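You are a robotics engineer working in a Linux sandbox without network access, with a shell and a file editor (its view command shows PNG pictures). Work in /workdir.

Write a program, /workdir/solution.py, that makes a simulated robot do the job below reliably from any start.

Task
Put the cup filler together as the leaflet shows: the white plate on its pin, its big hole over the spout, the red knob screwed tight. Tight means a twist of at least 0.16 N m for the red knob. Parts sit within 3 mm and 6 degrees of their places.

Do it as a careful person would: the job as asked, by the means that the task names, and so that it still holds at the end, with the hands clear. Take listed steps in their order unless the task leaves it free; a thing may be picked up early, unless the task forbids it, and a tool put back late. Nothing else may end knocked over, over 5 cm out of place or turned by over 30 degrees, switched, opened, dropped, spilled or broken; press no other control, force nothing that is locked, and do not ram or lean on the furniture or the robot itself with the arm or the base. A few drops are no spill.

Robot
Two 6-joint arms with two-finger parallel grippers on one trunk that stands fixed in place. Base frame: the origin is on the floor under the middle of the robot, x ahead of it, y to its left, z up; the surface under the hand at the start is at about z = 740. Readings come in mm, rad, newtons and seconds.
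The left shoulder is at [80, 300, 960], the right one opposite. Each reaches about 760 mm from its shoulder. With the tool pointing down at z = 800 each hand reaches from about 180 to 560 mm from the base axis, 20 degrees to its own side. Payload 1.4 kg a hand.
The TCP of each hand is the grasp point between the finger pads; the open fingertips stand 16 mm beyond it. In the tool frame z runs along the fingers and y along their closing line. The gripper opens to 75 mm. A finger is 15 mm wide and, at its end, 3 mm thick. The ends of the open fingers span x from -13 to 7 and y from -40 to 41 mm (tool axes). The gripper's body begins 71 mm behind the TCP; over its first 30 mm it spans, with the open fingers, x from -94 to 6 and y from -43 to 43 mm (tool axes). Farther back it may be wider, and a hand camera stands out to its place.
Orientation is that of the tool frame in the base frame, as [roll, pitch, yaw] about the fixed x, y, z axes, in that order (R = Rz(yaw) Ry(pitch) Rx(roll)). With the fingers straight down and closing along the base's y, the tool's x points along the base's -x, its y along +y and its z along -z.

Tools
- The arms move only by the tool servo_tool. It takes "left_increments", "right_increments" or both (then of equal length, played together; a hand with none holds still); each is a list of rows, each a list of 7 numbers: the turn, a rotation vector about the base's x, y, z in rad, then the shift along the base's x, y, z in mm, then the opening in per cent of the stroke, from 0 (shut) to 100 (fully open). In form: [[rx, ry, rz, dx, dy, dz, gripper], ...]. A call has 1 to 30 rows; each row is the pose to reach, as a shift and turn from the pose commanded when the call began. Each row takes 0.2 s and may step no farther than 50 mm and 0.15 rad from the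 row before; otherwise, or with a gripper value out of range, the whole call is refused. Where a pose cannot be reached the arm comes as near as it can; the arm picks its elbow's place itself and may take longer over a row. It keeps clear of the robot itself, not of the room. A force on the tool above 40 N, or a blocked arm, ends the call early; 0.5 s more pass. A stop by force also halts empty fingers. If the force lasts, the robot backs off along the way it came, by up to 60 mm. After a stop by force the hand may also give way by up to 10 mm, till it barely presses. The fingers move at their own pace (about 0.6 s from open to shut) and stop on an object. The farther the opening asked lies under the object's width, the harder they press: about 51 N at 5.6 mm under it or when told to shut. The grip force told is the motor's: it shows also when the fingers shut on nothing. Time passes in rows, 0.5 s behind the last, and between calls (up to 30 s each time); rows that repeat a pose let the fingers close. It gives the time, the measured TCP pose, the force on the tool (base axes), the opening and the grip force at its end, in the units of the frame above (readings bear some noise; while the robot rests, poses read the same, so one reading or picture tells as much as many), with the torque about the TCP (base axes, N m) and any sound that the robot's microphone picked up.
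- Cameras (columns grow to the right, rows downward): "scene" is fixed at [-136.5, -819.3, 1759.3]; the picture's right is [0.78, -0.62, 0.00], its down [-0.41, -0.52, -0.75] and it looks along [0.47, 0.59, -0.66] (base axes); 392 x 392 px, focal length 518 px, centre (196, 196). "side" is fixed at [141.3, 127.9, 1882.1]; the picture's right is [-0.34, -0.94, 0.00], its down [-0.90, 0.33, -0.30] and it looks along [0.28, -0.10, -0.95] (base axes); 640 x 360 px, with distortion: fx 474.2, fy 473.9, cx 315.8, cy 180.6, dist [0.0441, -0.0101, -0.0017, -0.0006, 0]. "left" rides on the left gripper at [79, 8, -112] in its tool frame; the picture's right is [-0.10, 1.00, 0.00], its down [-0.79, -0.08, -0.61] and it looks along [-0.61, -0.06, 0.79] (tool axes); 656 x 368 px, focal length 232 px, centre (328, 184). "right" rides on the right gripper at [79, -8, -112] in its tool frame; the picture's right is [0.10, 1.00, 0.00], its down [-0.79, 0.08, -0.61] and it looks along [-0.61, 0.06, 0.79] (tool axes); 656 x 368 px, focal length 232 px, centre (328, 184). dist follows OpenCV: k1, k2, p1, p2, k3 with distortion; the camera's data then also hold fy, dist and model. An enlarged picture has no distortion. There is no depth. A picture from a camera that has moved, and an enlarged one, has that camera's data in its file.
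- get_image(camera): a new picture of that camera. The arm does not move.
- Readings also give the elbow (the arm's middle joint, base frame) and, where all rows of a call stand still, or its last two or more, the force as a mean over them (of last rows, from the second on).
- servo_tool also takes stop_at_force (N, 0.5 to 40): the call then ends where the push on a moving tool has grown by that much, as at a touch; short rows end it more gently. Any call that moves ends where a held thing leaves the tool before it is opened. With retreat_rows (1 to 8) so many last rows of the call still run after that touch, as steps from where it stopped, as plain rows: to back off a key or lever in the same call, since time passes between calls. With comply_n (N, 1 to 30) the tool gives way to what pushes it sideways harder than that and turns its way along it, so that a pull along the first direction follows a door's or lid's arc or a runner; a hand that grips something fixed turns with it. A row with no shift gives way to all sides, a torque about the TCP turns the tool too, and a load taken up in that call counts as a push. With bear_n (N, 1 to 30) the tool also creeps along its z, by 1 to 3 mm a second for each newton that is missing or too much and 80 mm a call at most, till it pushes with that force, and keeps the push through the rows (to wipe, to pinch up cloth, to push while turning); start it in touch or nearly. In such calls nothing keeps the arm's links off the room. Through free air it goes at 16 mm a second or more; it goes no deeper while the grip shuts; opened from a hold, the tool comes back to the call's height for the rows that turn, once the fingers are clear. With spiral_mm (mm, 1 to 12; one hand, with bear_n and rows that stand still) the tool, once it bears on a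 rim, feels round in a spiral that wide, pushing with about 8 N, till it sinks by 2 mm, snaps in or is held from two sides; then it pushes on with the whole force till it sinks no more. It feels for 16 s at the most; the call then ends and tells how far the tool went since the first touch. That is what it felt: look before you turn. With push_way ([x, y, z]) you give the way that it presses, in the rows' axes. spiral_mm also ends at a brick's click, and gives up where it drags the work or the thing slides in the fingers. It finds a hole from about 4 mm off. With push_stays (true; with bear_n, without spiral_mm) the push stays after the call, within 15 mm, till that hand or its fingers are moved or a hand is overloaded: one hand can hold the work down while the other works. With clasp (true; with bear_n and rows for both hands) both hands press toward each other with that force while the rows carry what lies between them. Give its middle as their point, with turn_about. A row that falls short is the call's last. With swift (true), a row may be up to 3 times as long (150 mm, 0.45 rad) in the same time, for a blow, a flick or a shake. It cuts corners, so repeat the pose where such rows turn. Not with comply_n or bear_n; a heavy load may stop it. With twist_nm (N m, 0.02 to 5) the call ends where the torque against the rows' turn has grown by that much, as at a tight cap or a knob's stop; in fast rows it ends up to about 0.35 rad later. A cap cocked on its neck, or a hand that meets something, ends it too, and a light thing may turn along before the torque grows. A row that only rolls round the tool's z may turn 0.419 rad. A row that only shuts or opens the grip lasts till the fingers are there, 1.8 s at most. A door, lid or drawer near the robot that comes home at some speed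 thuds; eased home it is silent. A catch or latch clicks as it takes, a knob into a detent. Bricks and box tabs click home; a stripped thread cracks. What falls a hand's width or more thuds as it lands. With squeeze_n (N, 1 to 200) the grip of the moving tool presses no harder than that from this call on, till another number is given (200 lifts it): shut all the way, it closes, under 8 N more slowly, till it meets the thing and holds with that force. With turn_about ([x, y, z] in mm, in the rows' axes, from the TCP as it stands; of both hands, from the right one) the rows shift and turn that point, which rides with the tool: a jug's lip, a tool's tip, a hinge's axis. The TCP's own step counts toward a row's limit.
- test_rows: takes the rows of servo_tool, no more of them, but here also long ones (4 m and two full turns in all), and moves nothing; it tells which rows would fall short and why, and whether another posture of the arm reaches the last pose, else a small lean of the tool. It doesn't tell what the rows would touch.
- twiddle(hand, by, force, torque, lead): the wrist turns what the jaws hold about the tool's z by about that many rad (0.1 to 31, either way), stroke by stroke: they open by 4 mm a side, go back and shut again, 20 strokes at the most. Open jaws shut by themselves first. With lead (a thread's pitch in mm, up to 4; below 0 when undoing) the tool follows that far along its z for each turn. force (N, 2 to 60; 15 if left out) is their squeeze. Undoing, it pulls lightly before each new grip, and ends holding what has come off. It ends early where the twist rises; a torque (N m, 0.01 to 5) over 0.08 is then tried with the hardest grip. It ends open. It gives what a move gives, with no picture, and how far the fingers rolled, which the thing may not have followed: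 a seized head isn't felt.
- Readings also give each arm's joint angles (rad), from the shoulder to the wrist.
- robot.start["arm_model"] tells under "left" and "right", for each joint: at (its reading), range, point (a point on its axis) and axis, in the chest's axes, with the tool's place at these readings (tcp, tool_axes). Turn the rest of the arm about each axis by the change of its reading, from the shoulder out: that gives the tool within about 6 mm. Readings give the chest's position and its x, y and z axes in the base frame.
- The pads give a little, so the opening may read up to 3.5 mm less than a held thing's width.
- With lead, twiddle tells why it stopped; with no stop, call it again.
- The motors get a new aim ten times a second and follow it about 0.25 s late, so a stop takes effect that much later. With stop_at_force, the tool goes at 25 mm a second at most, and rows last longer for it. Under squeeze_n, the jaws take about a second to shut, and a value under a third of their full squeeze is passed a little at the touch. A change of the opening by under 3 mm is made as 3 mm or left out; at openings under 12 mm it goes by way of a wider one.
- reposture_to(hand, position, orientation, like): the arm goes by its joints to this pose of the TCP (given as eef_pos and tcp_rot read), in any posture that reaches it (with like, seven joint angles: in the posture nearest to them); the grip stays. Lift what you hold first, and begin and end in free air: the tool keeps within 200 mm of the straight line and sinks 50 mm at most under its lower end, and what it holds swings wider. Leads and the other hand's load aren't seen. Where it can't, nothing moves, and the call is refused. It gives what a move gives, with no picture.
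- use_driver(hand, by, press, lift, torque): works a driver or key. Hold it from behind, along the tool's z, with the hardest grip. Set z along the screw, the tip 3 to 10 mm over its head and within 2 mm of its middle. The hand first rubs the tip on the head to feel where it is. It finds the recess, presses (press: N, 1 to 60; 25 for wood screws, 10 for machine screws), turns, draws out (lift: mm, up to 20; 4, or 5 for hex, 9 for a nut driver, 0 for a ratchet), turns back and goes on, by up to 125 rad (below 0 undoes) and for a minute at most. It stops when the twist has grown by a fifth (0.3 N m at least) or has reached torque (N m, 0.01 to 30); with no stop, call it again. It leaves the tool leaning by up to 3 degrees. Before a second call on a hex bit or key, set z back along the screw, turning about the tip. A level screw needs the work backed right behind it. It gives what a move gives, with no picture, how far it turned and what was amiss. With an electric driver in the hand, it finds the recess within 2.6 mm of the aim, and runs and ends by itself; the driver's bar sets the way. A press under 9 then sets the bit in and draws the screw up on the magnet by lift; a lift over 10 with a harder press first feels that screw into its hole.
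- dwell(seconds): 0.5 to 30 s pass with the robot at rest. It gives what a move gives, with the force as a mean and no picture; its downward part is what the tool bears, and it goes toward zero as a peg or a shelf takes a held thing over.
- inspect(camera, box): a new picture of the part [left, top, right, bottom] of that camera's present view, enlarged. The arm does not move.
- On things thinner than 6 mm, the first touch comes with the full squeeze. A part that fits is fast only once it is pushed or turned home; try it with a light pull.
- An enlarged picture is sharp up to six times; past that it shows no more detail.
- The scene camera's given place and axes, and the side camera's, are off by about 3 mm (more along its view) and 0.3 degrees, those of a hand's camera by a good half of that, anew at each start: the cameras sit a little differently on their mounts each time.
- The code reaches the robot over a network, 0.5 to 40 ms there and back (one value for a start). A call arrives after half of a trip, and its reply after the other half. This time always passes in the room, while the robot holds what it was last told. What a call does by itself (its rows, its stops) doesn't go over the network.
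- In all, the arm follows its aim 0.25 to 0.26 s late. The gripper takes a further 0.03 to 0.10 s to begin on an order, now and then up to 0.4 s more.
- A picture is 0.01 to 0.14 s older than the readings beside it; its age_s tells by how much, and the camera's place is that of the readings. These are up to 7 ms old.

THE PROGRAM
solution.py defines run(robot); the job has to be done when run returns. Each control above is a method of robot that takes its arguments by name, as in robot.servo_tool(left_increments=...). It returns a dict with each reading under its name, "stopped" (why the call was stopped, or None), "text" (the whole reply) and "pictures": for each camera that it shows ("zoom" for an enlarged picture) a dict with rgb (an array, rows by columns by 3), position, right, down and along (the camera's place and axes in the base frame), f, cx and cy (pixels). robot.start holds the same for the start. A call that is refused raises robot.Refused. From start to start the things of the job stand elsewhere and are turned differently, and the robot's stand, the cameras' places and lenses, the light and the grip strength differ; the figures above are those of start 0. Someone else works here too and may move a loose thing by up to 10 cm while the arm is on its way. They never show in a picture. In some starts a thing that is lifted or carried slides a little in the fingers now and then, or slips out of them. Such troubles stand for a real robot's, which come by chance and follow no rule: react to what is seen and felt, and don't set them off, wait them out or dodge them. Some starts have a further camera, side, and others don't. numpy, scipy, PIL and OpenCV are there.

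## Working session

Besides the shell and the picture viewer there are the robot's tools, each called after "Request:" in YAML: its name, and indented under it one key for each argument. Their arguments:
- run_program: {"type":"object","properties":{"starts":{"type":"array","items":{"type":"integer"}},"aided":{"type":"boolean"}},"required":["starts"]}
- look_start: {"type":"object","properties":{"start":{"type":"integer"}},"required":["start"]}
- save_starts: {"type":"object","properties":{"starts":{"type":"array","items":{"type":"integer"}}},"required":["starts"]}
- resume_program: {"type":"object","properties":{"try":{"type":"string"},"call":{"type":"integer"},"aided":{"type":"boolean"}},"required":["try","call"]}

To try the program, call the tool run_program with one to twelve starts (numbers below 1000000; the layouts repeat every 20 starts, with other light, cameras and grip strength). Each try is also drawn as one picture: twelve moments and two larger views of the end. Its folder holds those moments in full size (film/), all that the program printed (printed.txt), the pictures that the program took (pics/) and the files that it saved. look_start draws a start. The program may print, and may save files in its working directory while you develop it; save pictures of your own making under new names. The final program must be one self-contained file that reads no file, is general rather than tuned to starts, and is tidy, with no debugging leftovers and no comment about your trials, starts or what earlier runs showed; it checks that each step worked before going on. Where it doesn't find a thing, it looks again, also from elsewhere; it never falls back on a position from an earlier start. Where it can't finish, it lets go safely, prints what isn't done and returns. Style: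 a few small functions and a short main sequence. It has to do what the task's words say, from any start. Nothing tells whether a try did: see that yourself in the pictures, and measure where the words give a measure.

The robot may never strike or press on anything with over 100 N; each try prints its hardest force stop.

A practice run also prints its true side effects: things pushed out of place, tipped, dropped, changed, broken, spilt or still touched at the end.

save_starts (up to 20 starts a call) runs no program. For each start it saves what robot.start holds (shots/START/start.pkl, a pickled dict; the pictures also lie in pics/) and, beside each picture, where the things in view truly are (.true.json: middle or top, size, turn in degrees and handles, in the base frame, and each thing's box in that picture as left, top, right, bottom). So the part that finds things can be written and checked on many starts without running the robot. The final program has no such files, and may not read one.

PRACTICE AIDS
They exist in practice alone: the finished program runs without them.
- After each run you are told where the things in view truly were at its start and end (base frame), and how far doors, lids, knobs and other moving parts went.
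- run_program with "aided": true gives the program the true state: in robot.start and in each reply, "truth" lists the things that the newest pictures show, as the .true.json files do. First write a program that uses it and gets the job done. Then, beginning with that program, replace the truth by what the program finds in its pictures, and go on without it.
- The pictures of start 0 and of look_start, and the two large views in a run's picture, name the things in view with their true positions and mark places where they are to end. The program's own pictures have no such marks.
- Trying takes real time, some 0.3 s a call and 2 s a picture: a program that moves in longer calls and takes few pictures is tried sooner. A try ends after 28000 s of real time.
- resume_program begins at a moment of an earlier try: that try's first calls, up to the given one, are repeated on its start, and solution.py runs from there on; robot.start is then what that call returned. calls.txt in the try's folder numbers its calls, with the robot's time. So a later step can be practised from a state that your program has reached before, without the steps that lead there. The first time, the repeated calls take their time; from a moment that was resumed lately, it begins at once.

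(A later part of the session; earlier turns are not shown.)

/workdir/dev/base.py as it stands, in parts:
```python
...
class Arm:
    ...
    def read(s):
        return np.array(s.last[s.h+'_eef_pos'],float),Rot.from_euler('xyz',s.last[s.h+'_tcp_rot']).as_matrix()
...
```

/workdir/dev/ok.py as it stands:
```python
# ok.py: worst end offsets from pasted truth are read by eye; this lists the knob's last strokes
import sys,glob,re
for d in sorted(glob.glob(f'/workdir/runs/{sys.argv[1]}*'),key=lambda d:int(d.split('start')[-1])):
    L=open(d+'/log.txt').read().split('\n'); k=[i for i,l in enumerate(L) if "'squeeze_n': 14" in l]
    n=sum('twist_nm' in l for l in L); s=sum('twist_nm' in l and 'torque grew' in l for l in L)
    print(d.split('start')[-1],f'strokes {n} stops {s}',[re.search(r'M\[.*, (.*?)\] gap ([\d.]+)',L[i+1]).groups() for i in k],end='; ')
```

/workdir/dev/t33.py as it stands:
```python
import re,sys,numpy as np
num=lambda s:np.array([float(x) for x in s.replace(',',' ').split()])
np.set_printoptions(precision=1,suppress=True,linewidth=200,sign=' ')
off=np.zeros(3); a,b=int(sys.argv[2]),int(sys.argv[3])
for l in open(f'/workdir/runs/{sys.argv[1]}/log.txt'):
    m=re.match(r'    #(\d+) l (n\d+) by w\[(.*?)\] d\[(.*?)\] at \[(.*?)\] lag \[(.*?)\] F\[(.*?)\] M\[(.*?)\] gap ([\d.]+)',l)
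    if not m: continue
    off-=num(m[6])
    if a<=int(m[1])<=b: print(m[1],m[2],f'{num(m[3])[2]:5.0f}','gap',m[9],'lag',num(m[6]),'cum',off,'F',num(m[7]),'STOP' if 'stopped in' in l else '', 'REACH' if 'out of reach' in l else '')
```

```bash
cd /workdir && python3 dev/t33.py 035_start153 50 190 | cut -c1-110; python3 dev/ok.py 035; grep "watch\|confirm" runs/035_start153/log.txt | tail -9 | cut -c1-150
```

```text
51 n6     0 gap 30.6 lag [-0.7 -0.5  0.8] cum [-0.7  1.5 -2. ] F [ 3.8 -2.2  4.7]  
56 n18   -90 gap 30.6 lag [ 0.9  0.3 -0.2] cum [-1.6  1.2 -1.8] F [-3.2  1.  -0.8]  
61 n3     0 gap 45.6 lag [-0.6 -0.3 -0.7] cum [-1.   1.5 -1.1] F [ 2.7 -1.3  0.3]  
62 n17    89 gap 45.6 lag [ 1.3 -0.5  1. ] cum [-2.3  2.  -2.1] F [-2.7  2.8 -1.5]  
63 n3     0 gap 30.9 lag [ 0.6 -1.8 -1.1] cum [-2.9  3.8 -1. ] F [-2.6  2.2  0. ]  
64 n18   -90 gap 30.9 lag [ 2.6 -0.2  0. ] cum [-5.5  4.  -1. ] F [-0.1 -0.8 -1. ]  
65 n3     0 gap 45.9 lag [-3.6  2.4 -0.9] cum [-1.9  1.6 -0.1] F [ 2.6 -2.2 -0.3]  
66 n17    90 gap 45.9 lag [-0.3 -0.1  0.1] cum [-1.6  1.7 -0.2] F [-2.2  2.1 -0.2]  
67 n3     0 gap 30.9 lag [ 0.6 -2.  -0.2] cum [-2.2  3.7  0. ] F [ 1.2 -1.1  1.3]  
68 n18   -90 gap 30.9 lag [ 2.3  0.3  0.2] cum [-4.5  3.4 -0.2] F [-1.3 -0.5 -1.9]  
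69 n3     0 gap 45.9 lag [-3.3  0.8 -1.4] cum [-1.2  2.6  1.2] F [ 0.5 -0.9  0. ]  
70 n17    90 gap 45.9 lag [ 0.4  1.  -0.4] cum [-1.6  1.6  1.6] F [-0.3  0.8  0.4]  
71 n3     0 gap 30.9 lag [ 0.5 -3.1 -0.8] cum [-2.1  4.7  2.4] F [-1.7  1.3 -0.1]  
72 n18   -90 gap 30.9 lag [ 2.  -0.3 -0.1] cum [-4.1  5.   2.5] F [-3.6 -0.5 -0.5]  
73 n3     0 gap 45.9 lag [-1.9  0.9  0. ] cum [-2.2  4.1  2.5] F [ 3.2 -2.2  0.3]  
74 n17    90 gap 45.9 lag [-0.8 -0.9  1. ] cum [-1.4  5.   1.5] F [-3.   2.3  0.5]  
75 n3     0 gap 30.9 lag [ 0.2 -1.7 -1.4] cum [-1.6  6.7  2.9] F [ 2.4 -1.6  1. ]  
76 n18   -90 gap 30.9 lag [ 2.1 -0.   0.3] cum [-3.7  6.7  2.6] F [-3.  -0.4 -0.8]  
77 n3     0 gap 45.9 lag [-1.1  0.6 -0.3] cum [-2.6  6.1  2.9] F [-1.5  0.4 -0.5]  
78 n17    90 gap 45.9 lag [ 0.1  0.4 -0.4] cum [-2.7  5.7  3.3] F [-3.5  2.4 -0.8]  
79 n3     0 gap 30.9 lag [ 0.9 -2.5 -0.9] cum [-3.6  8.2  4.2] F [-6.   3.8  0. ]  
80 n18   -90 gap 30.6 lag [ 2.  -0.5  0.1] cum [-5.6  8.7  4.1] F [-2.1 -0.5 -0.2]  
81 n3     0 gap 45.6 lag [-2.7  1.6 -1. ] cum [-2.9  7.1  5.1] F [ 0.3 -1.3 -0.9]  
82 n17    90 gap 45.6 lag [-0.3  0.6 -1.3] cum [-2.6  6.5  6.4] F [ 1.4 -0.8  0.3]  
83 n3     0 gap 30.9 lag [ 1.1 -2.6  0.3] cum [-3.7  9.1  6.1] F [-3.4  1.2 -0.3]  
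84 n18   -90 gap 30.6 lag [ 1.7 -0.3  0.3] cum [-5.4  9.4  5.8] F [-2.1  0.5 -0.1]  
89 n3     0 gap 45.9 lag [-2.2  1.4  0.5] cum [-3.2  8.   5.3] F [-3.   0.1  0.3]  
90 n17    90 gap 45.9 lag [-0.7 -0.9  0.1] cum [-2.5  8.9  5.2] F [-3.4  2.8 -0.2]  
91 n3     0 gap 30.6 lag [ 0.7 -2.  -0.3] cum [-3.2 10.9  5.5] F [-1.8  1.8 -0.6]  
92 n18   -90 gap 30.6 lag [ 2.4 -0.8  0.3] cum [-5.6 11.7  5.2] F [-2.5  0.2 -3.1]  
93 n3     0 gap 45.6 lag [-1.5  0.8 -0.1] cum [-4.1 10.9  5.3] F [ 3.5 -1.   0.6]  
94 n17    90 gap 45.6 lag [ 1.1  0.1  0.6] cum [-5.2 10.8  4.7] F [-2.7  2.7 -1. ]  
95 n3     0 gap 30.6 lag [ 1.6 -2.1 -0.4] cum [-6.8 12.9  5.1] F [-1.5 -0.2  0.2]  
96 n18   -90 gap 30.6 lag [ 2.2 -0.5  0.3] cum [-9.  13.4  4.8] F [ 2.  -2.  -0.7]  
97 n3     0 gap 45.6 lag [-3.4  1.4 -1.3] cum [-5.6 12.   6.1] F [ 2.8 -1.6  0.3]  
98 n17    90 gap 45.6 lag [ 0.2 -0.1 -0.2] cum [-5.8 12.1  6.3] F [-2.7  2.5 -1.8]  
99 n3     0 gap 30.3 lag [ 1.  -1.7 -0.1] cum [-6.8 13.8  6.4] F [-2.1  1.4 -0.6]  
100 n18   -90 gap 30.3 lag [ 1.4 -0.5 -0.1] cum [-8.2 14.3  6.5] F [-3.1  0.   0.5]  
101 n3     0 gap 46.2 lag [-1.3  0.8 -0.8] cum [-6.9 13.5  7.3] F [ 2.8 -0.9  0.2]  
102 n17    90 gap 46.2 lag [ 0.6  0.7  0.9] cum [-7.5 12.8  6.4] F [-2.9  3.2 -0.8]  
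103 n3     0 gap 30.3 lag [ 0.9 -2.2 -0.6] cum [-8.4 15.   7. ] F [ 0.4 -0.3 -0.5]  
104 n18   -90 gap 30.0 lag [ 0.6 -0.6  0. ] cum [-9.  15.6  7. ] F [-1.8 -0.3 -0.6]  
105 n3     0 gap 46.2 lag [-2.2  0.9 -0.4] cum [-6.8 14.7  7.4] F [-1.8  0.7 -2.2]  
106 n17    90 gap 46.2 lag [-0.7 -0.  -0.7] cum [-6.1 14.7  8.1] F [-2.4  1.3 -0.2]  
107 n3     0 gap 30.3 lag [ 1.4 -2.  -0.5] cum [-7.5 16.7  8.6] F [ 3.8 -3.1  0.5]  
108 n18   -90 gap 30.0 lag [ 1.4 -0.5  0.6] cum [-8.9 17.2  8. ] F [ 2.9 -2.  -1.8]  
109 n3     0 gap 45.9 lag [ 0.3 -0.6  0. ] cum [-9.2 17.8  8. ] F [-1.6  0.5 -0.5]  
110 n17    90 gap 45.9 lag [ 0.2 -0.1  0.4] cum [-9.4 17.9  7.6] F [-2.6  1.9 -1.5]  
111 n3     0 gap 29.7 lag [ 0.8 -2.5 -0.9] cum [-10.2  20.4   8.5] F [-2.3  1.5  0.4]  
112 n18   -90 gap 29.1 lag [ 2.1 -0.   0.4] cum [-12.3  20.4   8.1] F [-1.1 -1.4 -2.4]  
117 n3     0 gap 46.2 lag [-2.3  1.   1.1] cum [-10.   19.4   7. ] F [-2.9  0.3 -0.4]  
118 n17    90 gap 46.2 lag [-0.4  0.2 -0.5] cum [-9.6 19.2  7.5] F [ 1.2 -0.1  0.3]  
119 n3     0 gap 29.1 lag [ 0.6 -2.6 -0.3] cum [-10.2  21.8   7.8] F [-0.3  1.2  0.5]  
120 n18   -90 gap 29.1 lag [ 1.6 -1.4  0.6] cum [-11.8  23.2   7.2] F [ 9.  -4.   0.2]  
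121 n3     0 gap 45.9 lag [ 0.2 -0.1 -0.1] cum [-12.   23.3   7.3] F [-0.6 -0.2  0.4]  
122 n17    90 gap 45.9 lag [ 0.2 -0.4  1. ] cum [-12.2  23.7   6.3] F [-2.2  1.5  0.4]  
123 n3     0 gap 29.1 lag [ 0.3 -2.2  0.3] cum [-12.5  25.9   6. ] F [ 1.3 -0.4  2. ]  
124 n18   -90 gap 28.8 lag [ 1.8 -1.2 -0.4] cum [-14.3  27.1   6.4] F [-1.7 -0.8  0.3]  
125 n3     0 gap 45.9 lag [-1.2  2.9 -0.6] cum [-13.1  24.2   7. ] F [-2.2  0.6  0.5]  
126 n17    90 gap 45.9 lag [ 0.3  0.6 -1.4] cum [-13.4  23.6   8.4] F [ 0.7  0.6  0.2]  
127 n3     0 gap 29.1 lag [ 0.8 -3.1 -1. ] cum [-14.2  26.7   9.4] F [-2.4  2.1 -0.8]  
128 n18   -90 gap 29.1 lag [ 1.9 -0.9  0.4] cum [-16.1  27.6   9. ] F [-2.9 -2.  -3.9]  
129 n3     0 gap 46.2 lag [ 0.  -0.3 -0.2] cum [-16.1  27.9   9.2] F [ 0.6 -0.5 -0.2]  
130 n17    90 gap 46.2 lag [ 0.3 -1.   0.4] cum [-16.4  28.9   8.8] F [-3.   2.1 -0.1]  
131 n3     0 gap 29.1 lag [ 0.8 -1.5 -0.9] cum [-17.2  30.4   9.7] F [ 1.9 -0.9  0.7]  
132 n18   -90 gap 29.1 lag [ 1.9 -1.4  0.1] cum [-19.1  31.8   9.6] F [-1.9 -1.  -2.2]  
133 n3     0 gap 46.2 lag [-2.8  1.7  0.3] cum [-16.3  30.1   9.3] F [-1.  -0.4 -2.1]  
134 n17    90 gap 46.2 lag [-0.5 -0.1  0.4] cum [-15.8  30.2   8.9] F [-2.   1.5 -1.1]  
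135 n3     0 gap 29.1 lag [ 0.9 -2.6 -1. ] cum [-16.7  32.8   9.9] F [-1.5  1.2 -0.1]  
136 n18   -90 gap 29.1 lag [ 2.1 -1.4  0. ] cum [-18.8  34.2   9.9] F [-2.2 -1.8  0. ]  
137 n3     0 gap 46.2 lag [-3.3  2.9 -0.4] cum [-15.5  31.3  10.3] F [ 2.1 -1.1 -0.2]  
138 n17    90 gap 46.2 lag [-0.4 -0.1  0.3] cum [-15.1  31.4  10. ] F [-2.4  3.3 -1.1]  
139 n3     0 gap 29.1 lag [ 0.5 -2.1  0.3] cum [-15.6  33.5   9.7] F [ 1.9 -1.9  1.2]  
140 n18   -90 gap 29.1 lag [ 1.6 -1.2 -0.3] cum [-17.2  34.7  10. ] F [-2.9  0.1  0.3]  
145 n3     0 gap 45.9 lag [-0.8  2.  -0.2] cum [-16.4  32.7  10.2] F [-2.3 -0.4 -0.5]  
146 n17    90 gap 45.9 lag [ 1.   0.1 -0.6] cum [-17.4  32.6  10.8] F [-3.5  2.8 -0.7]  
147 n3     0 gap 29.1 lag [ 0.6 -2.1 -0.6] cum [-18.   34.7  11.4] F [-2.9  2.4 -0.4]  
148 n18   -90 gap 29.1 lag [ 1.4 -1.1  0.1] cum [-19.4  35.8  11.3] F [-2.4 -1.4  0. ]  
149 n3     0 gap 46.2 lag [-1.5  1.4  1.1] cum [-17.9  34.4  10.2] F [ 0.5 -1.1  0.4]  
150 n17    90 gap 46.2 lag [-0.3  1.   0.7] cum [-17.6  33.4   9.5] F [-3.   2.2 -0.2]  
151 n3     0 gap 29.1 lag [ 1.2 -3.2 -0.8] cum [-18.8  36.6  10.3] F [ 4.2 -2.7  1.1]  
152 n18   -90 gap 29.1 lag [ 1.6 -1.2  0.2] cum [-20.4  37.8  10.1] F [ 1.3 -2.  -4.1]  
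153 n3     0 gap 46.2 lag [ 0.5  0.   0.3] cum [-20.9  37.8   9.8] F [-2.5  1.7 -1.5]  
154 n17    90 gap 46.2 lag [-0.7  0.1  0.5] cum [-20.2  37.7   9.3] F [-2.4  3.   0.2]  
155 n3     0 gap 29.1 lag [ 1.2 -2.6 -0.2] cum [-21.4  40.3   9.5] F [ 1.3 -0.5  0.7]  
156 n18   -90 gap 29.1 lag [ 1.5 -1.6 -0.1] cum [-22.9  41.9   9.6] F [-2.7 -1.3  0.4]  
157 n3     0 gap 46.2 lag [-1.7  1.5 -1.1] cum [-21.2  40.4  10.7] F [-1.7 -0.8 -0.7]  
158 n17    90 gap 46.2 lag [ 0.5 -0.3 -0.2] cum [-21.7  40.7  10.9] F [-3.3  2.1 -1.2]  
159 n3     0 gap 29.1 lag [ 0.4 -2.1 -1.7] cum [-22.1  42.8  12.6] F [-2.1  1.3 -0.8]  
160 n18   -90 gap 29.1 lag [ 1.7 -1.9 -0.1] cum [-23.8  44.7  12.7] F [-1.6 -0.6  0.5]  
161 n3     0 gap 46.2 lag [-1.6  2.6  1.4] cum [-22.2  42.1  11.3] F [-3.5  1.  -0.7]  
162 n17    90 gap 46.2 lag [-0.9  0.1 -1.1] cum [-21.3  42.   12.4] F [-2.5  2.4 -1. ]  
163 n3     0 gap 29.1 lag [ 1.7 -2.6 -0.8] cum [-23.   44.6  13.2] F [ 3.4 -2.1  0.3]  
164 n18   -90 gap 29.1 lag [-0.2 -3.5 -0.9] cum [-22.8  48.1  14.1] F [ 3.7 -0.1  2.8] STOP 
169 n3     0 gap 46.2 lag [-0.9  0.1 -0.5] cum [-21.9  48.   14.6] F [ 3.5 -2.1  0.6]  
170 n14    71 gap 46.2 lag [ 0.4  1.1  0.5] cum [-22.3  46.9  14.1] F [-3.8  2.3 -1.3]  
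171 n3     0 gap 30.9 lag [ 1.3 -2.3 -0.5] cum [-23.6  49.2  14.6] F [ 4.6 -4.8  0.8]  
172 n18   -90 gap 29.7 lag [ 3.  -6.3 -0.9] cum [-26.6  55.5  15.5] F [-4.1  2.3 -0.6] STOP 
177 n3     0 gap 29.7 lag [-0.2 -0.3  0.1] cum [-26.4  55.8  15.4] F [-2.6  0.3  0.7]  
178 n18   -28 gap 30.9 lag [ 0.1  0.5  0.7] cum [-26.5  55.3  14.7] F [-2.5  0.7 -0.1]  
179 n3     0 gap 40.8 lag [-0.4 -0.3  0. ] cum [-26.1  55.6  14.7] F [ 0.8 -1.   0.9]  
180 n9    -0 gap 40.8 lag [-0.2 -0.2 -1. ] cum [-25.9  55.8  15.7] F [-0.7  0.5 -1. ]  
186 n21    26 gap 40.8 lag [ 0.6 -0.3  2. ] cum [-26.5  56.1  13.7] F [ 1.8 -0.3  1.4]  
153 strokes 25 stops 2 [('0.15', '30.9')];   watch v009 m0.74/187 cams ['0.90', '0.75'] OFF w[ -0.2  -0.  -15.3] d[ 0.8 -1.3 17.3] | arm w[-0.1  0.1 -0.1] d[-0.3 -0.5 -0.2] slip w[ 0.  -0.  -0.
  watch v010 m0.78/182 cams ['0.89', '0.75'] OFF w[ -0.2   0.1 -14.5] d[-0.6 -0.3  8. ] | arm w[ 0.  -0.1  0.2] d[0.2 0.3 0.3] slip w[-0.2  0.1  0.5] 
  watch v011 m0.75/236 cams ['0.90', '0.75'] OFF w[  0.    0.1 -13.7] d[0.1 0.1 7.5] | arm w[0.3 0.2 0.1] d[-0.7 -0.7 -0.3] slip w[-0.3 -0.1 -0. ] d[0
  watch v012 m0.75/234 cams ['0.91', '0.75'] OFF w[  0.1  -0.  -15.8] d[0.1 0.1 5.5] | arm w[ 0.  -0.1 -0.1] d[-0.5 -0.8 -0.7] slip w[ 0.   0.  -2.3] 
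  watch v013 m0.73/238 cams ['0.90', '0.75'] OFF w[ 0.1  0.  20.1] d[0.2 0.1 3.6] | arm w[-0.1  0.1 -0.2] d[-0.3 -0.7 -0.1] slip w[ 0.1 -0.1 -9.1] d[0
  watch v014 m0.72/235 cams ['0.90', '0.75'] OFF w[ 0.1  0.1 17.6] d[0.1 0.2 1.6] | arm w[-0.1  0.  -0.1] d[-0.3 -0.   0.4] slip w[ 0.2  0.1 -2.4] d[ 
  watch v015 m0.72/215 cams ['0.88', '0.76'] OFF w[  0.2  -0.2 -10.8] d[0.1 0.4 0.3] | arm w[ 0.  -0.2  0.2] d[0.2 1.1 0.1] slip w[ 0.2 -0.1 -1.2] d[-
  watch v016 m0.77/157 cams ['0.89', '0.78'] OFF w[  0.3   0.1 -15.4] d[-0.5  0.   0.3] | arm w[ 0.   0.1 -0. ] d[-0.5 -0.7 -0. ] slip w[0.3 0.  2.9] 
  confirm v017 True m0.75/476 cams ['0.88', '0.76']
```

```bash
cd /workdir && cat dev/probe.py; mkdir -p dev/src_v6 && cp src/*.py dev/src_v6/ && python3 build.py && python3 -c "import ast;ast.parse(open('solution.py').read())" && awk 'length>120' solution.py | wc -l; grep -n "open(\|print(\|pickle\|truth" solution.py; wc -l solution.py; cat src/b_shapes.py src/d_vision.py
```

```text
import numpy as np
def run(robot):
    def yaw():
        t=robot.get_image(camera='left').get('truth') or []
        k=[x for x in (t if isinstance(t,list) else t.get('things',[])) if 'knob' in str(x)[:60]]
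        return k[0] if k else None
    print(yaw())
    def ang():
        k=yaw(); return [v for n,v in k.items() if 'turn' in n or 'yaw' in n][0] if k else None
    r=robot.servo_tool(left_increments=[[0,0,0,0,0,0,0]]*4,squeeze_n=50)
    out=[(r['left_wrist_torque'][2],ang())]
    for k in range(16):
        r=robot.servo_tool(left_increments=[[0,0,-0.02,0,0,0,0]]*4)
        out.append((r['left_wrist_torque'][2],ang()))
        if r['left_wrist_torque'][2]>0.6: break
    print(' '.join(f'{m:.2f}:{a}' for m,a in out))
    robot.servo_tool(left_increments=[[0,0,0,0,0,0,60]]*4)
0
1486:        print(f'Stopped: {trouble}. Not mounted: {", ".join(kind.name for kind in todo)}.')
1489 solution.py
# ---------------------------------------------------------------- solid models

def solid(z0, z1, r0, r1=None, x=0, y=0, hx=0, hy=0, lobes=0, hole=0, rims='bt'):
    """An upright cone, or a box of half sizes hx, hy grown by the radius. rims: which outlines show."""
    return dict(z0=z0, z1=z1, r0=r0, r1=r0 if r1 is None else r1, x=x, y=y, hx=hx, hy=hy,
                lobes=lobes, hole=hole, rims=rims)


def has_corners(s):
    return s['hx'] > 0 and s['r1'] == 0


def rim_points(s, angle, level, corner=None):
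    """Points of a solid's lower (level 0) or upper (level 1) outline."""
    corner = np.sign(np.c_[np.cos(angle), np.sin(angle)]) if corner is None else corner
    r = s['r%d' % level] + s['lobes'] * np.cos(8 * angle)
    return np.c_[s['x'] + corner[:, 0] * s['hx'] + r * np.cos(angle),
                 s['y'] + corner[:, 1] * s['hy'] + r * np.sin(angle),
                 np.full(len(angle), s['z%d' % level], float)]


def rim_samples(s, level, step):
    """Evenly spread points of that outline, with their tangents."""
    P, D = [], []
    if not s['hx']:
        n = 4 * int(np.clip(s['r0'] * np.pi / 2 / step, 3, 22))
        angle = (np.arange(n) + 0.5) * 2 * np.pi / n
        P.append(rim_points(s, angle, level))
        D.append(unit(rim_points(s, angle + 1e-4, level) - P[0]))
    for k, (nx, ny) in enumerate([(1, 0), (0, 1), (-1, 0), (0, -1)]):
        half = s['hy'] if nx else s['hx']
        if half:
            n = int(np.clip(2 * half / step, 3, 36))
            t = (2 * np.arange(n) + 1) / n - 1
            P.append(rim_points(s, np.full(n, k * np.pi / 2), level, np.c_[nx + t * ny, ny + t * nx]))
            D.append(np.tile([-ny, nx, 0.0], (n, 1)))
    return np.vstack(P), np.vstack(D)


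class Shape:
    """A union of solids less its holes; tells which edges a camera can see."""

    def __init__(self, solids, step=3.0):
        self.solids, self.step = solids, step
        self.table = {k: np.array([s[k] for s in solids], np.float32) for k in solids[0] if k != 'rims'}
        self.height = float(self.table['z1'].max())
        found = []
        for s in solids:
            found += [rim_samples(s, level, step) for level in (0, 1) if 'bt'[level] in s['rims']]
            if has_corners(s) and s['rims']:
                found.append(self.uprights(s, (np.arange(4) + 0.5) * np.pi / 2))
        P, D = map(np.vstack, zip(*found))
        real = self.is_crease(P, D)
        self.P, self.D = P[real], D[real]
        self.bounds = np.array([P.min(0) - 1.5, P.max(0) + 1.5])

    def is_crease(self, P, D):
        a = unit(np.cross(D, np.where(np.abs(D[:, 2:]) < 0.5, UP, [1.0, 0, 0])))
        b = np.cross(D, a)
        inside = sum(self.distance(P + 0.5 * (a * np.cos(t) + b * np.sin(t))) < 0
                     for t in (np.arange(16) + 0.5) * np.pi / 8)
        return inside % 8 != 0

    def uprights(self, s, angle):
        low, high = rim_points(s, angle, 0), rim_points(s, angle, 1)
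        n = int(np.clip((s['z1'] - s['z0']) / self.step * 1.3, 1, 30))
        t = (np.arange(n)[:, None] + 0.5) / n
        return (low[:, None] + (high - low)[:, None] * t).reshape(-1, 3), np.repeat(unit(high - low), n, 0)

    def edges(self, eye):
        """The creases, and the sides of the round solids as seen from the eye."""
        P, D = [self.P], [self.D]
        angle = np.arange(97) * np.pi / 48 + 0.01
        for s in self.solids:
            if not (s['hole'] or has_corners(s) or s['z1'] - s['z0'] < 2.5):
                low = rim_points(s, angle, 0)
                out = np.cross(rim_points(s, angle + 1e-4, 0) - low, rim_points(s, angle, 1) - low)
                facing = ((eye - low) * out).sum(1)
                k = np.nonzero(facing[:-1] * facing[1:] < 0)[0]
                p, d = self.uprights(s, angle[k] + np.pi / 48 * facing[k] / (facing[k] - facing[k + 1]))
                P.append(p), D.append(d)
        return np.vstack(P), np.vstack(D)

    def resting(self, tilt):
        """Its pose, tilted so, with its lowest point at height 0 and its middle over the origin."""
        T = pose(turn([0, tilt, 0])) @ at(z=-self.height / 2)
        return lifted(T, -apply(T, self.P)[:, 2].min())

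    def distance(self, P):
        """Rough signed distance of points from the surface."""
        t, P = self.table, P.astype(np.float32)
        dx, dy, z = P[:, :1] - t['x'], P[:, 1:2] - t['y'], P[:, 2:]
        qx, qy = np.abs(dx) - t['hx'], np.abs(dy) - t['hy']
        r = t['r0'] + (t['r1'] - t['r0']) * np.clip((z - t['z0']) / (t['z1'] - t['z0']), 0, 1)
        if t['lobes'].any():
            r = r + t['lobes'] * np.cos(8 * np.arctan2(dy, dx))
        d = np.hypot(np.maximum(qx, 0), np.maximum(qy, 0)) + np.minimum(np.maximum(qx, qy), 0) - r
        d = np.maximum(d, np.maximum(t['z0'] - z, z - t['z1']) - t['hole'])
        hole = t['hole'] > 0
        body = d[:, ~hole].min(1)
        return np.maximum(body, -d[:, hole].min(1)) if hole.any() else body

    def hides(self, P, eye, margin=-0.12):
        """Whether the shape, grown by the margin, stands between each point and the eye."""
        way = unit(eye - P) + 1e-9
        walls = (self.bounds[:, None] - P) / way
        t = np.maximum(walls.min(0).max(1), 0.8 + 3 * max(margin, 0))
        end = np.minimum(walls.max(0).min(1), norm(eye - P, axis=1))
        hidden, live = np.zeros(len(P), bool), np.nonzero(t < end)[0]
        while len(live):
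            d = self.distance(P[live] + way[live] * t[live, None]) - margin
            hidden[live[d < 0]] = True
            t[live] += np.maximum(0.9 * d, np.minimum(0.7 + 0.04 * t[live], 2.5))
            live = live[(d >= 0) & (t[live] < end[live])]
        return hidden
# ---------------------------------------------------------------- fitting models to pictures

RANDOM = np.random.default_rng(0)


def doubt(tilt, yaw, xy, z):
    return np.array([tilt * DEG, tilt * DEG, yaw * DEG, xy, xy, z])


class Posed:
    """Something whose pose T is fitted. doubt: how far its pivot may be from where the anchor pose has it.
    After a fit, seen counts the edge points that were looked for and match is the share that was found."""

    def __init__(self, T, doubt=None, pivot=(0, 0, 0)):
        self.T, self.doubt, self.lever = T, doubt, at(*pivot)
        self.anchor = self.carrier = None
        self.match = self.seen = 0

    @property
    def pivot(self):
        return (self.T @ self.lever)[:3, 3]


class Body(Posed):
    def __init__(self, shape, T, doubt=None):
        super().__init__(T, doubt, (0, 0, shape.height / 2))
        self.shape = shape

    def clearance(self, P, slack, enough=30.0):
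        """How far the points, less their slack, stay from it; no more than enough is told."""
        P, (low, high) = apply(inv(self.T), P), self.shape.bounds
        near = np.maximum(low - P, P - high).max(1) - slack < enough
        return (self.shape.distance(P[near]) - slack[near]).min(initial=enough)


class Shot(Posed):
    """Pictures from one place of a camera."""

    def __init__(self, views, T, doubt=None, pivot=(0, 0, 0)):
        super().__init__(T, doubt, pivot)
        self.views = views


class View:
    """One picture. Pixel coordinates count from the middle of the first pixel."""

    def __init__(self, picture):
        self.rgb, self.f = picture['rgb'], picture['f']
        self.centre = np.array([picture['cx'], picture['cy']]) - 0.5
        u, _, w = np.linalg.svd(np.c_[picture['right'], picture['down'], picture['along']])
        self.told = pose(u @ w, picture['position'])
        self.size = np.array(self.rgb.shape[1::-1])
        self.smooth = cv2.GaussianBlur(self.rgb.astype(np.float32), (0, 0), 0.7)
        self.free = np.zeros(self.rgb.shape[:2], bool)
        self.free[4:-4, 4:-4] = True
        self.fields = {}

    def cover_gripper(self, T, gap, margin=2.0):
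        """Ignore what a gripper at pose T, in the camera's frame, may hide of the thing that it holds."""
        mask, pieces, sideways = np.zeros(self.free.shape, np.uint8), gripper(gap), T[:3, 1] @ unit(T[:3, 3])
        if abs(sideways) > 0.5:
            del pieces[int(sideways < 0)]
        for Q in (apply(T, piece) for piece in pieces):
            Q = Q[Q[:, 2] > 25]
            if len(Q) > 2:
                outline = [cv2.convexHull(np.round(self.pixels(Q)).astype(np.int32))]
                cv2.fillPoly(mask, outline, 1)
                cv2.polylines(mask, outline, True, 1, int(2 * margin * self.f / Q[:, 2].max()) + 3)
        self.free &= mask == 0
        return self

    def pixels(self, Q):
        """Where points given in the camera's frame appear."""
        return Q[..., :2] / np.maximum(Q[..., 2:], 1) * self.f + self.centre

    def index(self, uv):
        return (np.clip(uv[..., 1] + 0.5, 0, self.size[1] - 1).astype(int),
                np.clip(uv[..., 0] + 0.5, 0, self.size[0] - 1).astype(int))

    def field(self, reach):
        """For 12 directions, how clearly an edge of that direction passes within reach of each pixel."""
        if reach not in self.fields:
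            gx, gy = (cv2.Sobel(self.smooth, -1, *d, scale=1 / 8) for d in ((1, 0), (0, 1)))
            xx, xy, yy = (gx * gx).mean(2), (gx * gy).mean(2), (gy * gy).mean(2)
            strength, angle = np.sqrt(xx + yy), 0.5 * np.arctan2(2 * xy, xx - yy)
            strength = np.clip((strength - 1.2) / 6, 0, 1) * strength / (cv2.dilate(strength, np.ones((3, 3))) + 1e-3)
            kernel = cv2.getStructuringElement(cv2.MORPH_ELLIPSE, (2 * (reach // 2) + 1,) * 2)
            layers = (strength * np.exp(-(wrap(angle - k * np.pi / 12, np.pi) / 0.3) ** 2) for k in range(12))
            F = np.array([cv2.GaussianBlur(cv2.dilate(layer, kernel), (0, 0), 0.4 * reach) for layer in layers])
            self.fields[reach] = F - 0.7 * F.mean(0)
        return self.fields[reach]

    def support(self, poses, P, D, reach):
        """How well the edge points agree with the picture for each of many poses in the camera's frame."""
        scores, field = [], self.field(reach)
        for T in np.array_split(poses.astype(np.float32), len(poses) // 2000 + 1):
            R = T[:, :3, :3].transpose(0, 2, 1)
            Q = P.astype(np.float32) @ R + T[:, None, :3, 3]
            uv = self.pixels(Q)
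            along = self.pixels(Q + 0.5 * D.astype(np.float32) @ R) - uv
            way = np.round(np.arctan2(along[..., 0], -along[..., 1]) * 12 / np.pi).astype(int) % 12
            row, col = self.index(uv)
            free = self.free[row, col]
            scores.append((field[way, row, col] * free).sum(1) / np.maximum(free.sum(1), 0.6 * len(P)))
        return np.concatenate(scores)

    def steps_across(self, uv, normal, reach):
        """Offsets and strengths of the three clearest steps in colour along each normal."""
        s = np.arange(-reach - 1.5, reach + 1.6, 0.5)
        line = uv[:, None] + normal[:, None] * s[:, None]
        along = (normal[:, ::-1] * [1, -1])[:, None]
        colour = sum(cv2.remap(self.smooth, (line + k * along).astype(np.float32), None, cv2.INTER_LINEAR,
                               borderMode=cv2.BORDER_REPLICATE) for k in (-1.6, -0.5, 0.5, 1.6)) / 4
        slope = norm(colour[:, 2:] - colour[:, :-2], axis=2) / np.sqrt(3)
        slope = cv2.GaussianBlur(slope, (3, 1), 0)
        a, b, c = slope[:, :-2], slope[:, 1:-1], slope[:, 2:]
        peak = np.where((b > a) & (b >= c) & (b > 2.5), b, 0)
        offset = s[2:-2] + 0.25 * (a - c) / np.minimum(a - 2 * b + c, -1e-6)
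        best = np.argsort(-peak, axis=1)[:, :3]
        return np.take_along_axis(offset, best, 1), np.take_along_axis(peak, best, 1)


def visible_edges(body, view, camera, others=()):
    """The body's edge points and tangents, in its own frame, that the view should show."""
    eye = apply(inv(body.T), camera[:3, 3])
    P, D = body.shape.edges(eye)
    Q = apply(inv(camera) @ body.T, P)
    ok = (Q[:, 2] > 20) & view.free[view.index(view.pixels(Q))] & (np.abs((unit(eye - P) * D).sum(1)) < 0.97)
    ok[ok] = ~body.shape.hides(P[ok], eye)
    for other in others:
        if other is not body:
            back = inv(other.T)
            ok[ok] = ~other.shape.hides(apply(back @ body.T, P[ok]), apply(back, camera[:3, 3]), 0.3)
    return P[ok], D[ok]


class Track:
    """The edge points of one body in one view, with the steps in the picture that they may belong to."""

    def __init__(self, body, shot, view, others):
        self.body, self.shot, self.view = body, shot, view
        self.P, self.D = visible_edges(body, view, shot.T, others)

    def search(self, reach):
        T = inv(self.shot.T) @ self.body.T
        self.origin = self.view.pixels(apply(T, self.P))
        along = unit(self.view.pixels(apply(T, self.P + 0.05 * self.D)) - self.origin)
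        self.normal = along[:, ::-1] * [-1, 1]
        self.offset, self.peak = self.view.steps_across(self.origin, self.normal, reach + 1)

    def misfit(self, reach):
        """Each point's distance from its step, its weight, its place, and the distance's gradient in space."""
        X = apply(self.body.T, self.P)
        Q = apply(inv(self.shot.T), X)
        gap = self.offset - ((self.view.pixels(Q) - self.origin) * self.normal).sum(1)[:, None]
        best = np.where(self.peak > 0, (gap / reach) ** 2 - 0.15 * np.log1p(self.peak), 1e9).argmin(1)[:, None]
        gap, peak = np.take_along_axis(gap, best, 1)[:, 0], np.take_along_axis(self.peak, best, 1)[:, 0]
        weight = np.minimum(peak / 8, 1) * np.maximum(0, 1 - (gap / reach) ** 2) ** 2
        slope = np.c_[self.normal, -(self.normal * Q[:, :2]).sum(1) / Q[:, 2]] * self.view.f / Q[:, 2:]
        return gap, weight, X, slope @ self.shot.T[:3, :3].T


def refine(shots, bodies, others=(), reaches=(6, 4, 2.5, 1.6), held=()):
    """Move the cameras and bodies that are in doubt, and not held still, until the bodies' edges lie on the
    pictures' edges. A body with a carrier also moves along with that camera."""
    free = [t for t in shots + bodies if t.doubt is not None and t not in held]
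    slot = {t: slice(6 * i, 6 * i + 6) for i, t in enumerate(free)}
    anchors = {t: t.T if t.anchor is None else t.anchor for t in free}
    for stage, reach in enumerate(reaches):
        if stage in (0, 3):
            tracks = [Track(b, s, v, [*bodies, *others]) for s in shots for v in s.views for b in bodies]
            tracks = [t for t in tracks if len(t.P)]
        for track in tracks:
            track.search(reach)
        for _ in range(3 if free else 0):
            H, g = np.zeros((6 * len(free),) * 2), np.zeros(6 * len(free))
            for t, k in slot.items():
                H[k, k] += np.diag(t.doubt ** -2.0)
                g[k] += twist_between(t.T @ t.lever, anchors[t] @ t.lever) / t.doubt ** 2
            for track in tracks:
                gap, weight, X, slope = track.misfit(reach)
                J, weight = np.zeros((len(gap), len(g))), weight / (0.6 * reach) ** 2
                for t, sign in ((track.body, 1), (track.body.carrier, 1), (track.shot, -1)):
                    if t in slot:
                        J[:, slot[t]] += sign * np.c_[np.cross(X - t.pivot, slope), slope]
                H += J.T @ (J * weight[:, None])
                g += J.T @ (weight * gap)
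            step = np.linalg.solve(H, g)
            moves = {t: nudged(np.eye(4), step[k], t.pivot) for t, k in slot.items()}
            for t in free:
                carried = moves.get(t.carrier, np.eye(4))
                t.T, anchors[t] = carried @ moves[t] @ t.T, carried @ anchors[t]
    weights = [track.misfit(1.6)[1] for track in tracks]
    for t in shots + bodies:
        own = [w for w, track in zip(weights, tracks) if t in (track.body, track.shot)]
        t.seen = sum(map(len, own))
        t.match = sum(w.sum() for w in own) / max(t.seen, 1)


def scatter(T, doubt, pivot, count):
    """Poses spread at random round T."""
    twists = RANDOM.normal(size=(count, 6)) * doubt
    twists[0] = 0
    moves = np.tile(np.eye(4), (count, 1, 1))
    moves[:, :3, :3] = Rotation.from_rotvec(twists[:, :3]).as_matrix()
    moves[:, :3, 3] = pivot - moves[:, :3, :3] @ pivot + twists[:, 3:]
    return moves @ T


def thinned(P, D, count):
    k = np.linspace(0, len(P) - 1, min(count, len(P))).astype(int)
    return P[k], D[k]


def best_of(thing, starts, shot, bodies, others, reaches=(8, 6, 4, 2.5, 1.6)):
    """Refine the pose of a shot or body alone from several starts and keep the one that matches best."""
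    anchor, results = thing.anchor, []
    thing.anchor = thing.T if anchor is None else anchor
    for T in starts:
        thing.T = T
        refine([shot], bodies, others, reaches, held=[t for t in [shot] + bodies if t is not thing])
        results.append((thing.match, thing.seen, thing.T))
    thing.match, thing.seen, thing.T = max(results, key=lambda r: r[0] * r[1] / (r[1] + 30))
    thing.anchor = anchor
    return thing.match


def likeliest(view, poses, P, D, reach, keep, bonus=0):
    """Indices of the best supported poses (in the camera's frame) that differ visibly from each other."""
    order = np.argsort(-view.support(poses, P, D, reach) - bonus)[:200]
    uv = view.pixels(placed(poses[order], P[::4]))
    chosen = []
    for i in range(len(order)):
        if len(chosen) < keep and all(norm(uv[i] - uv[j], axis=1).mean() > reach for j in chosen):
            chosen.append(i)
    return order[chosen]


def outline(shot, bodies, others):
    """Some of the bodies' edge points and tangents that the shot should show, in the base frame."""
    edges = [(b.T, *visible_edges(b, shot.views[0], shot.T, [*bodies, *others])) for b in bodies]
    points, tangents = zip(*((apply(T, P), D @ T[:3, :3].T) for T, P, D in edges))
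    return thinned(np.vstack(points), np.vstack(tangents), 150)


def locate_camera(shot, bodies, others=(), count=12000):
    """Search the whole of the shot's doubt for the camera pose that shows the bodies as they are."""
    P, D = outline(shot, bodies, others)
    shot.match = 0.0
    if len(P) >= 60:
        cameras = scatter(shot.T, shot.doubt, shot.pivot, count)
        best_of(shot, cameras[likeliest(shot.views[0], inv(cameras), P, D, 6, 3)], shot, bodies, others)
    return shot.match


def locate_body(shot, body, others=(), count=6000, along=np.zeros(3)):
    """Search the whole of the body's doubt, and some way along a line, for the pose in which the shot shows it."""
    view = shot.views[0]
    P, D = thinned(*visible_edges(body, view, shot.T, others), 140)
    body.match = 0.0
    if len(P) >= 20:
        poses = scatter(body.T, body.doubt, body.pivot, count)
        poses[:, :3, 3] += RANDOM.normal(size=(count, 1)) * along
        best_of(body, poses[likeliest(view, inv(shot.T) @ poses, P, D, 6, 4)], shot, [body], others)
    return body.match


def place_hand(own, across, part, bodies, others):
    """Find where a camera and the part that it carries stand, by its own view of the bodies and another of the part."""
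    part.carrier, camera, carried, results = own, own.T, part.T, []
    for spread in (0, 1, 2.5):
        own.T, part.T, moves = camera, carried, np.eye(4)[None]
        P, D = outline(own, bodies, [part])
        if spread and len(P) > 20:
            moves, seen = scatter(moves[0], own.doubt * spread, own.pivot, 20000), outline(across, [part], bodies)
            bonus = 0.5 * across.views[0].support(inv(across.T) @ moves, *seen, 4) if len(seen[0]) > 10 else 0
            moves = moves[likeliest(own.views[0], inv(moves @ camera), P, D, 8, 3, bonus)]
        for move in moves:
            own.T, part.T = move @ camera, move @ carried
            refine([own, across], bodies + [part], others, (9, 6, 4, 2.5), held=bodies + [across])
            results.append((own.match + part.match, own.T, part.T))
        if max(r[0] for r in results) > 1.35:
            break
    _, own.T, part.T = max(results, key=lambda r: r[0])
    part.carrier = None
```

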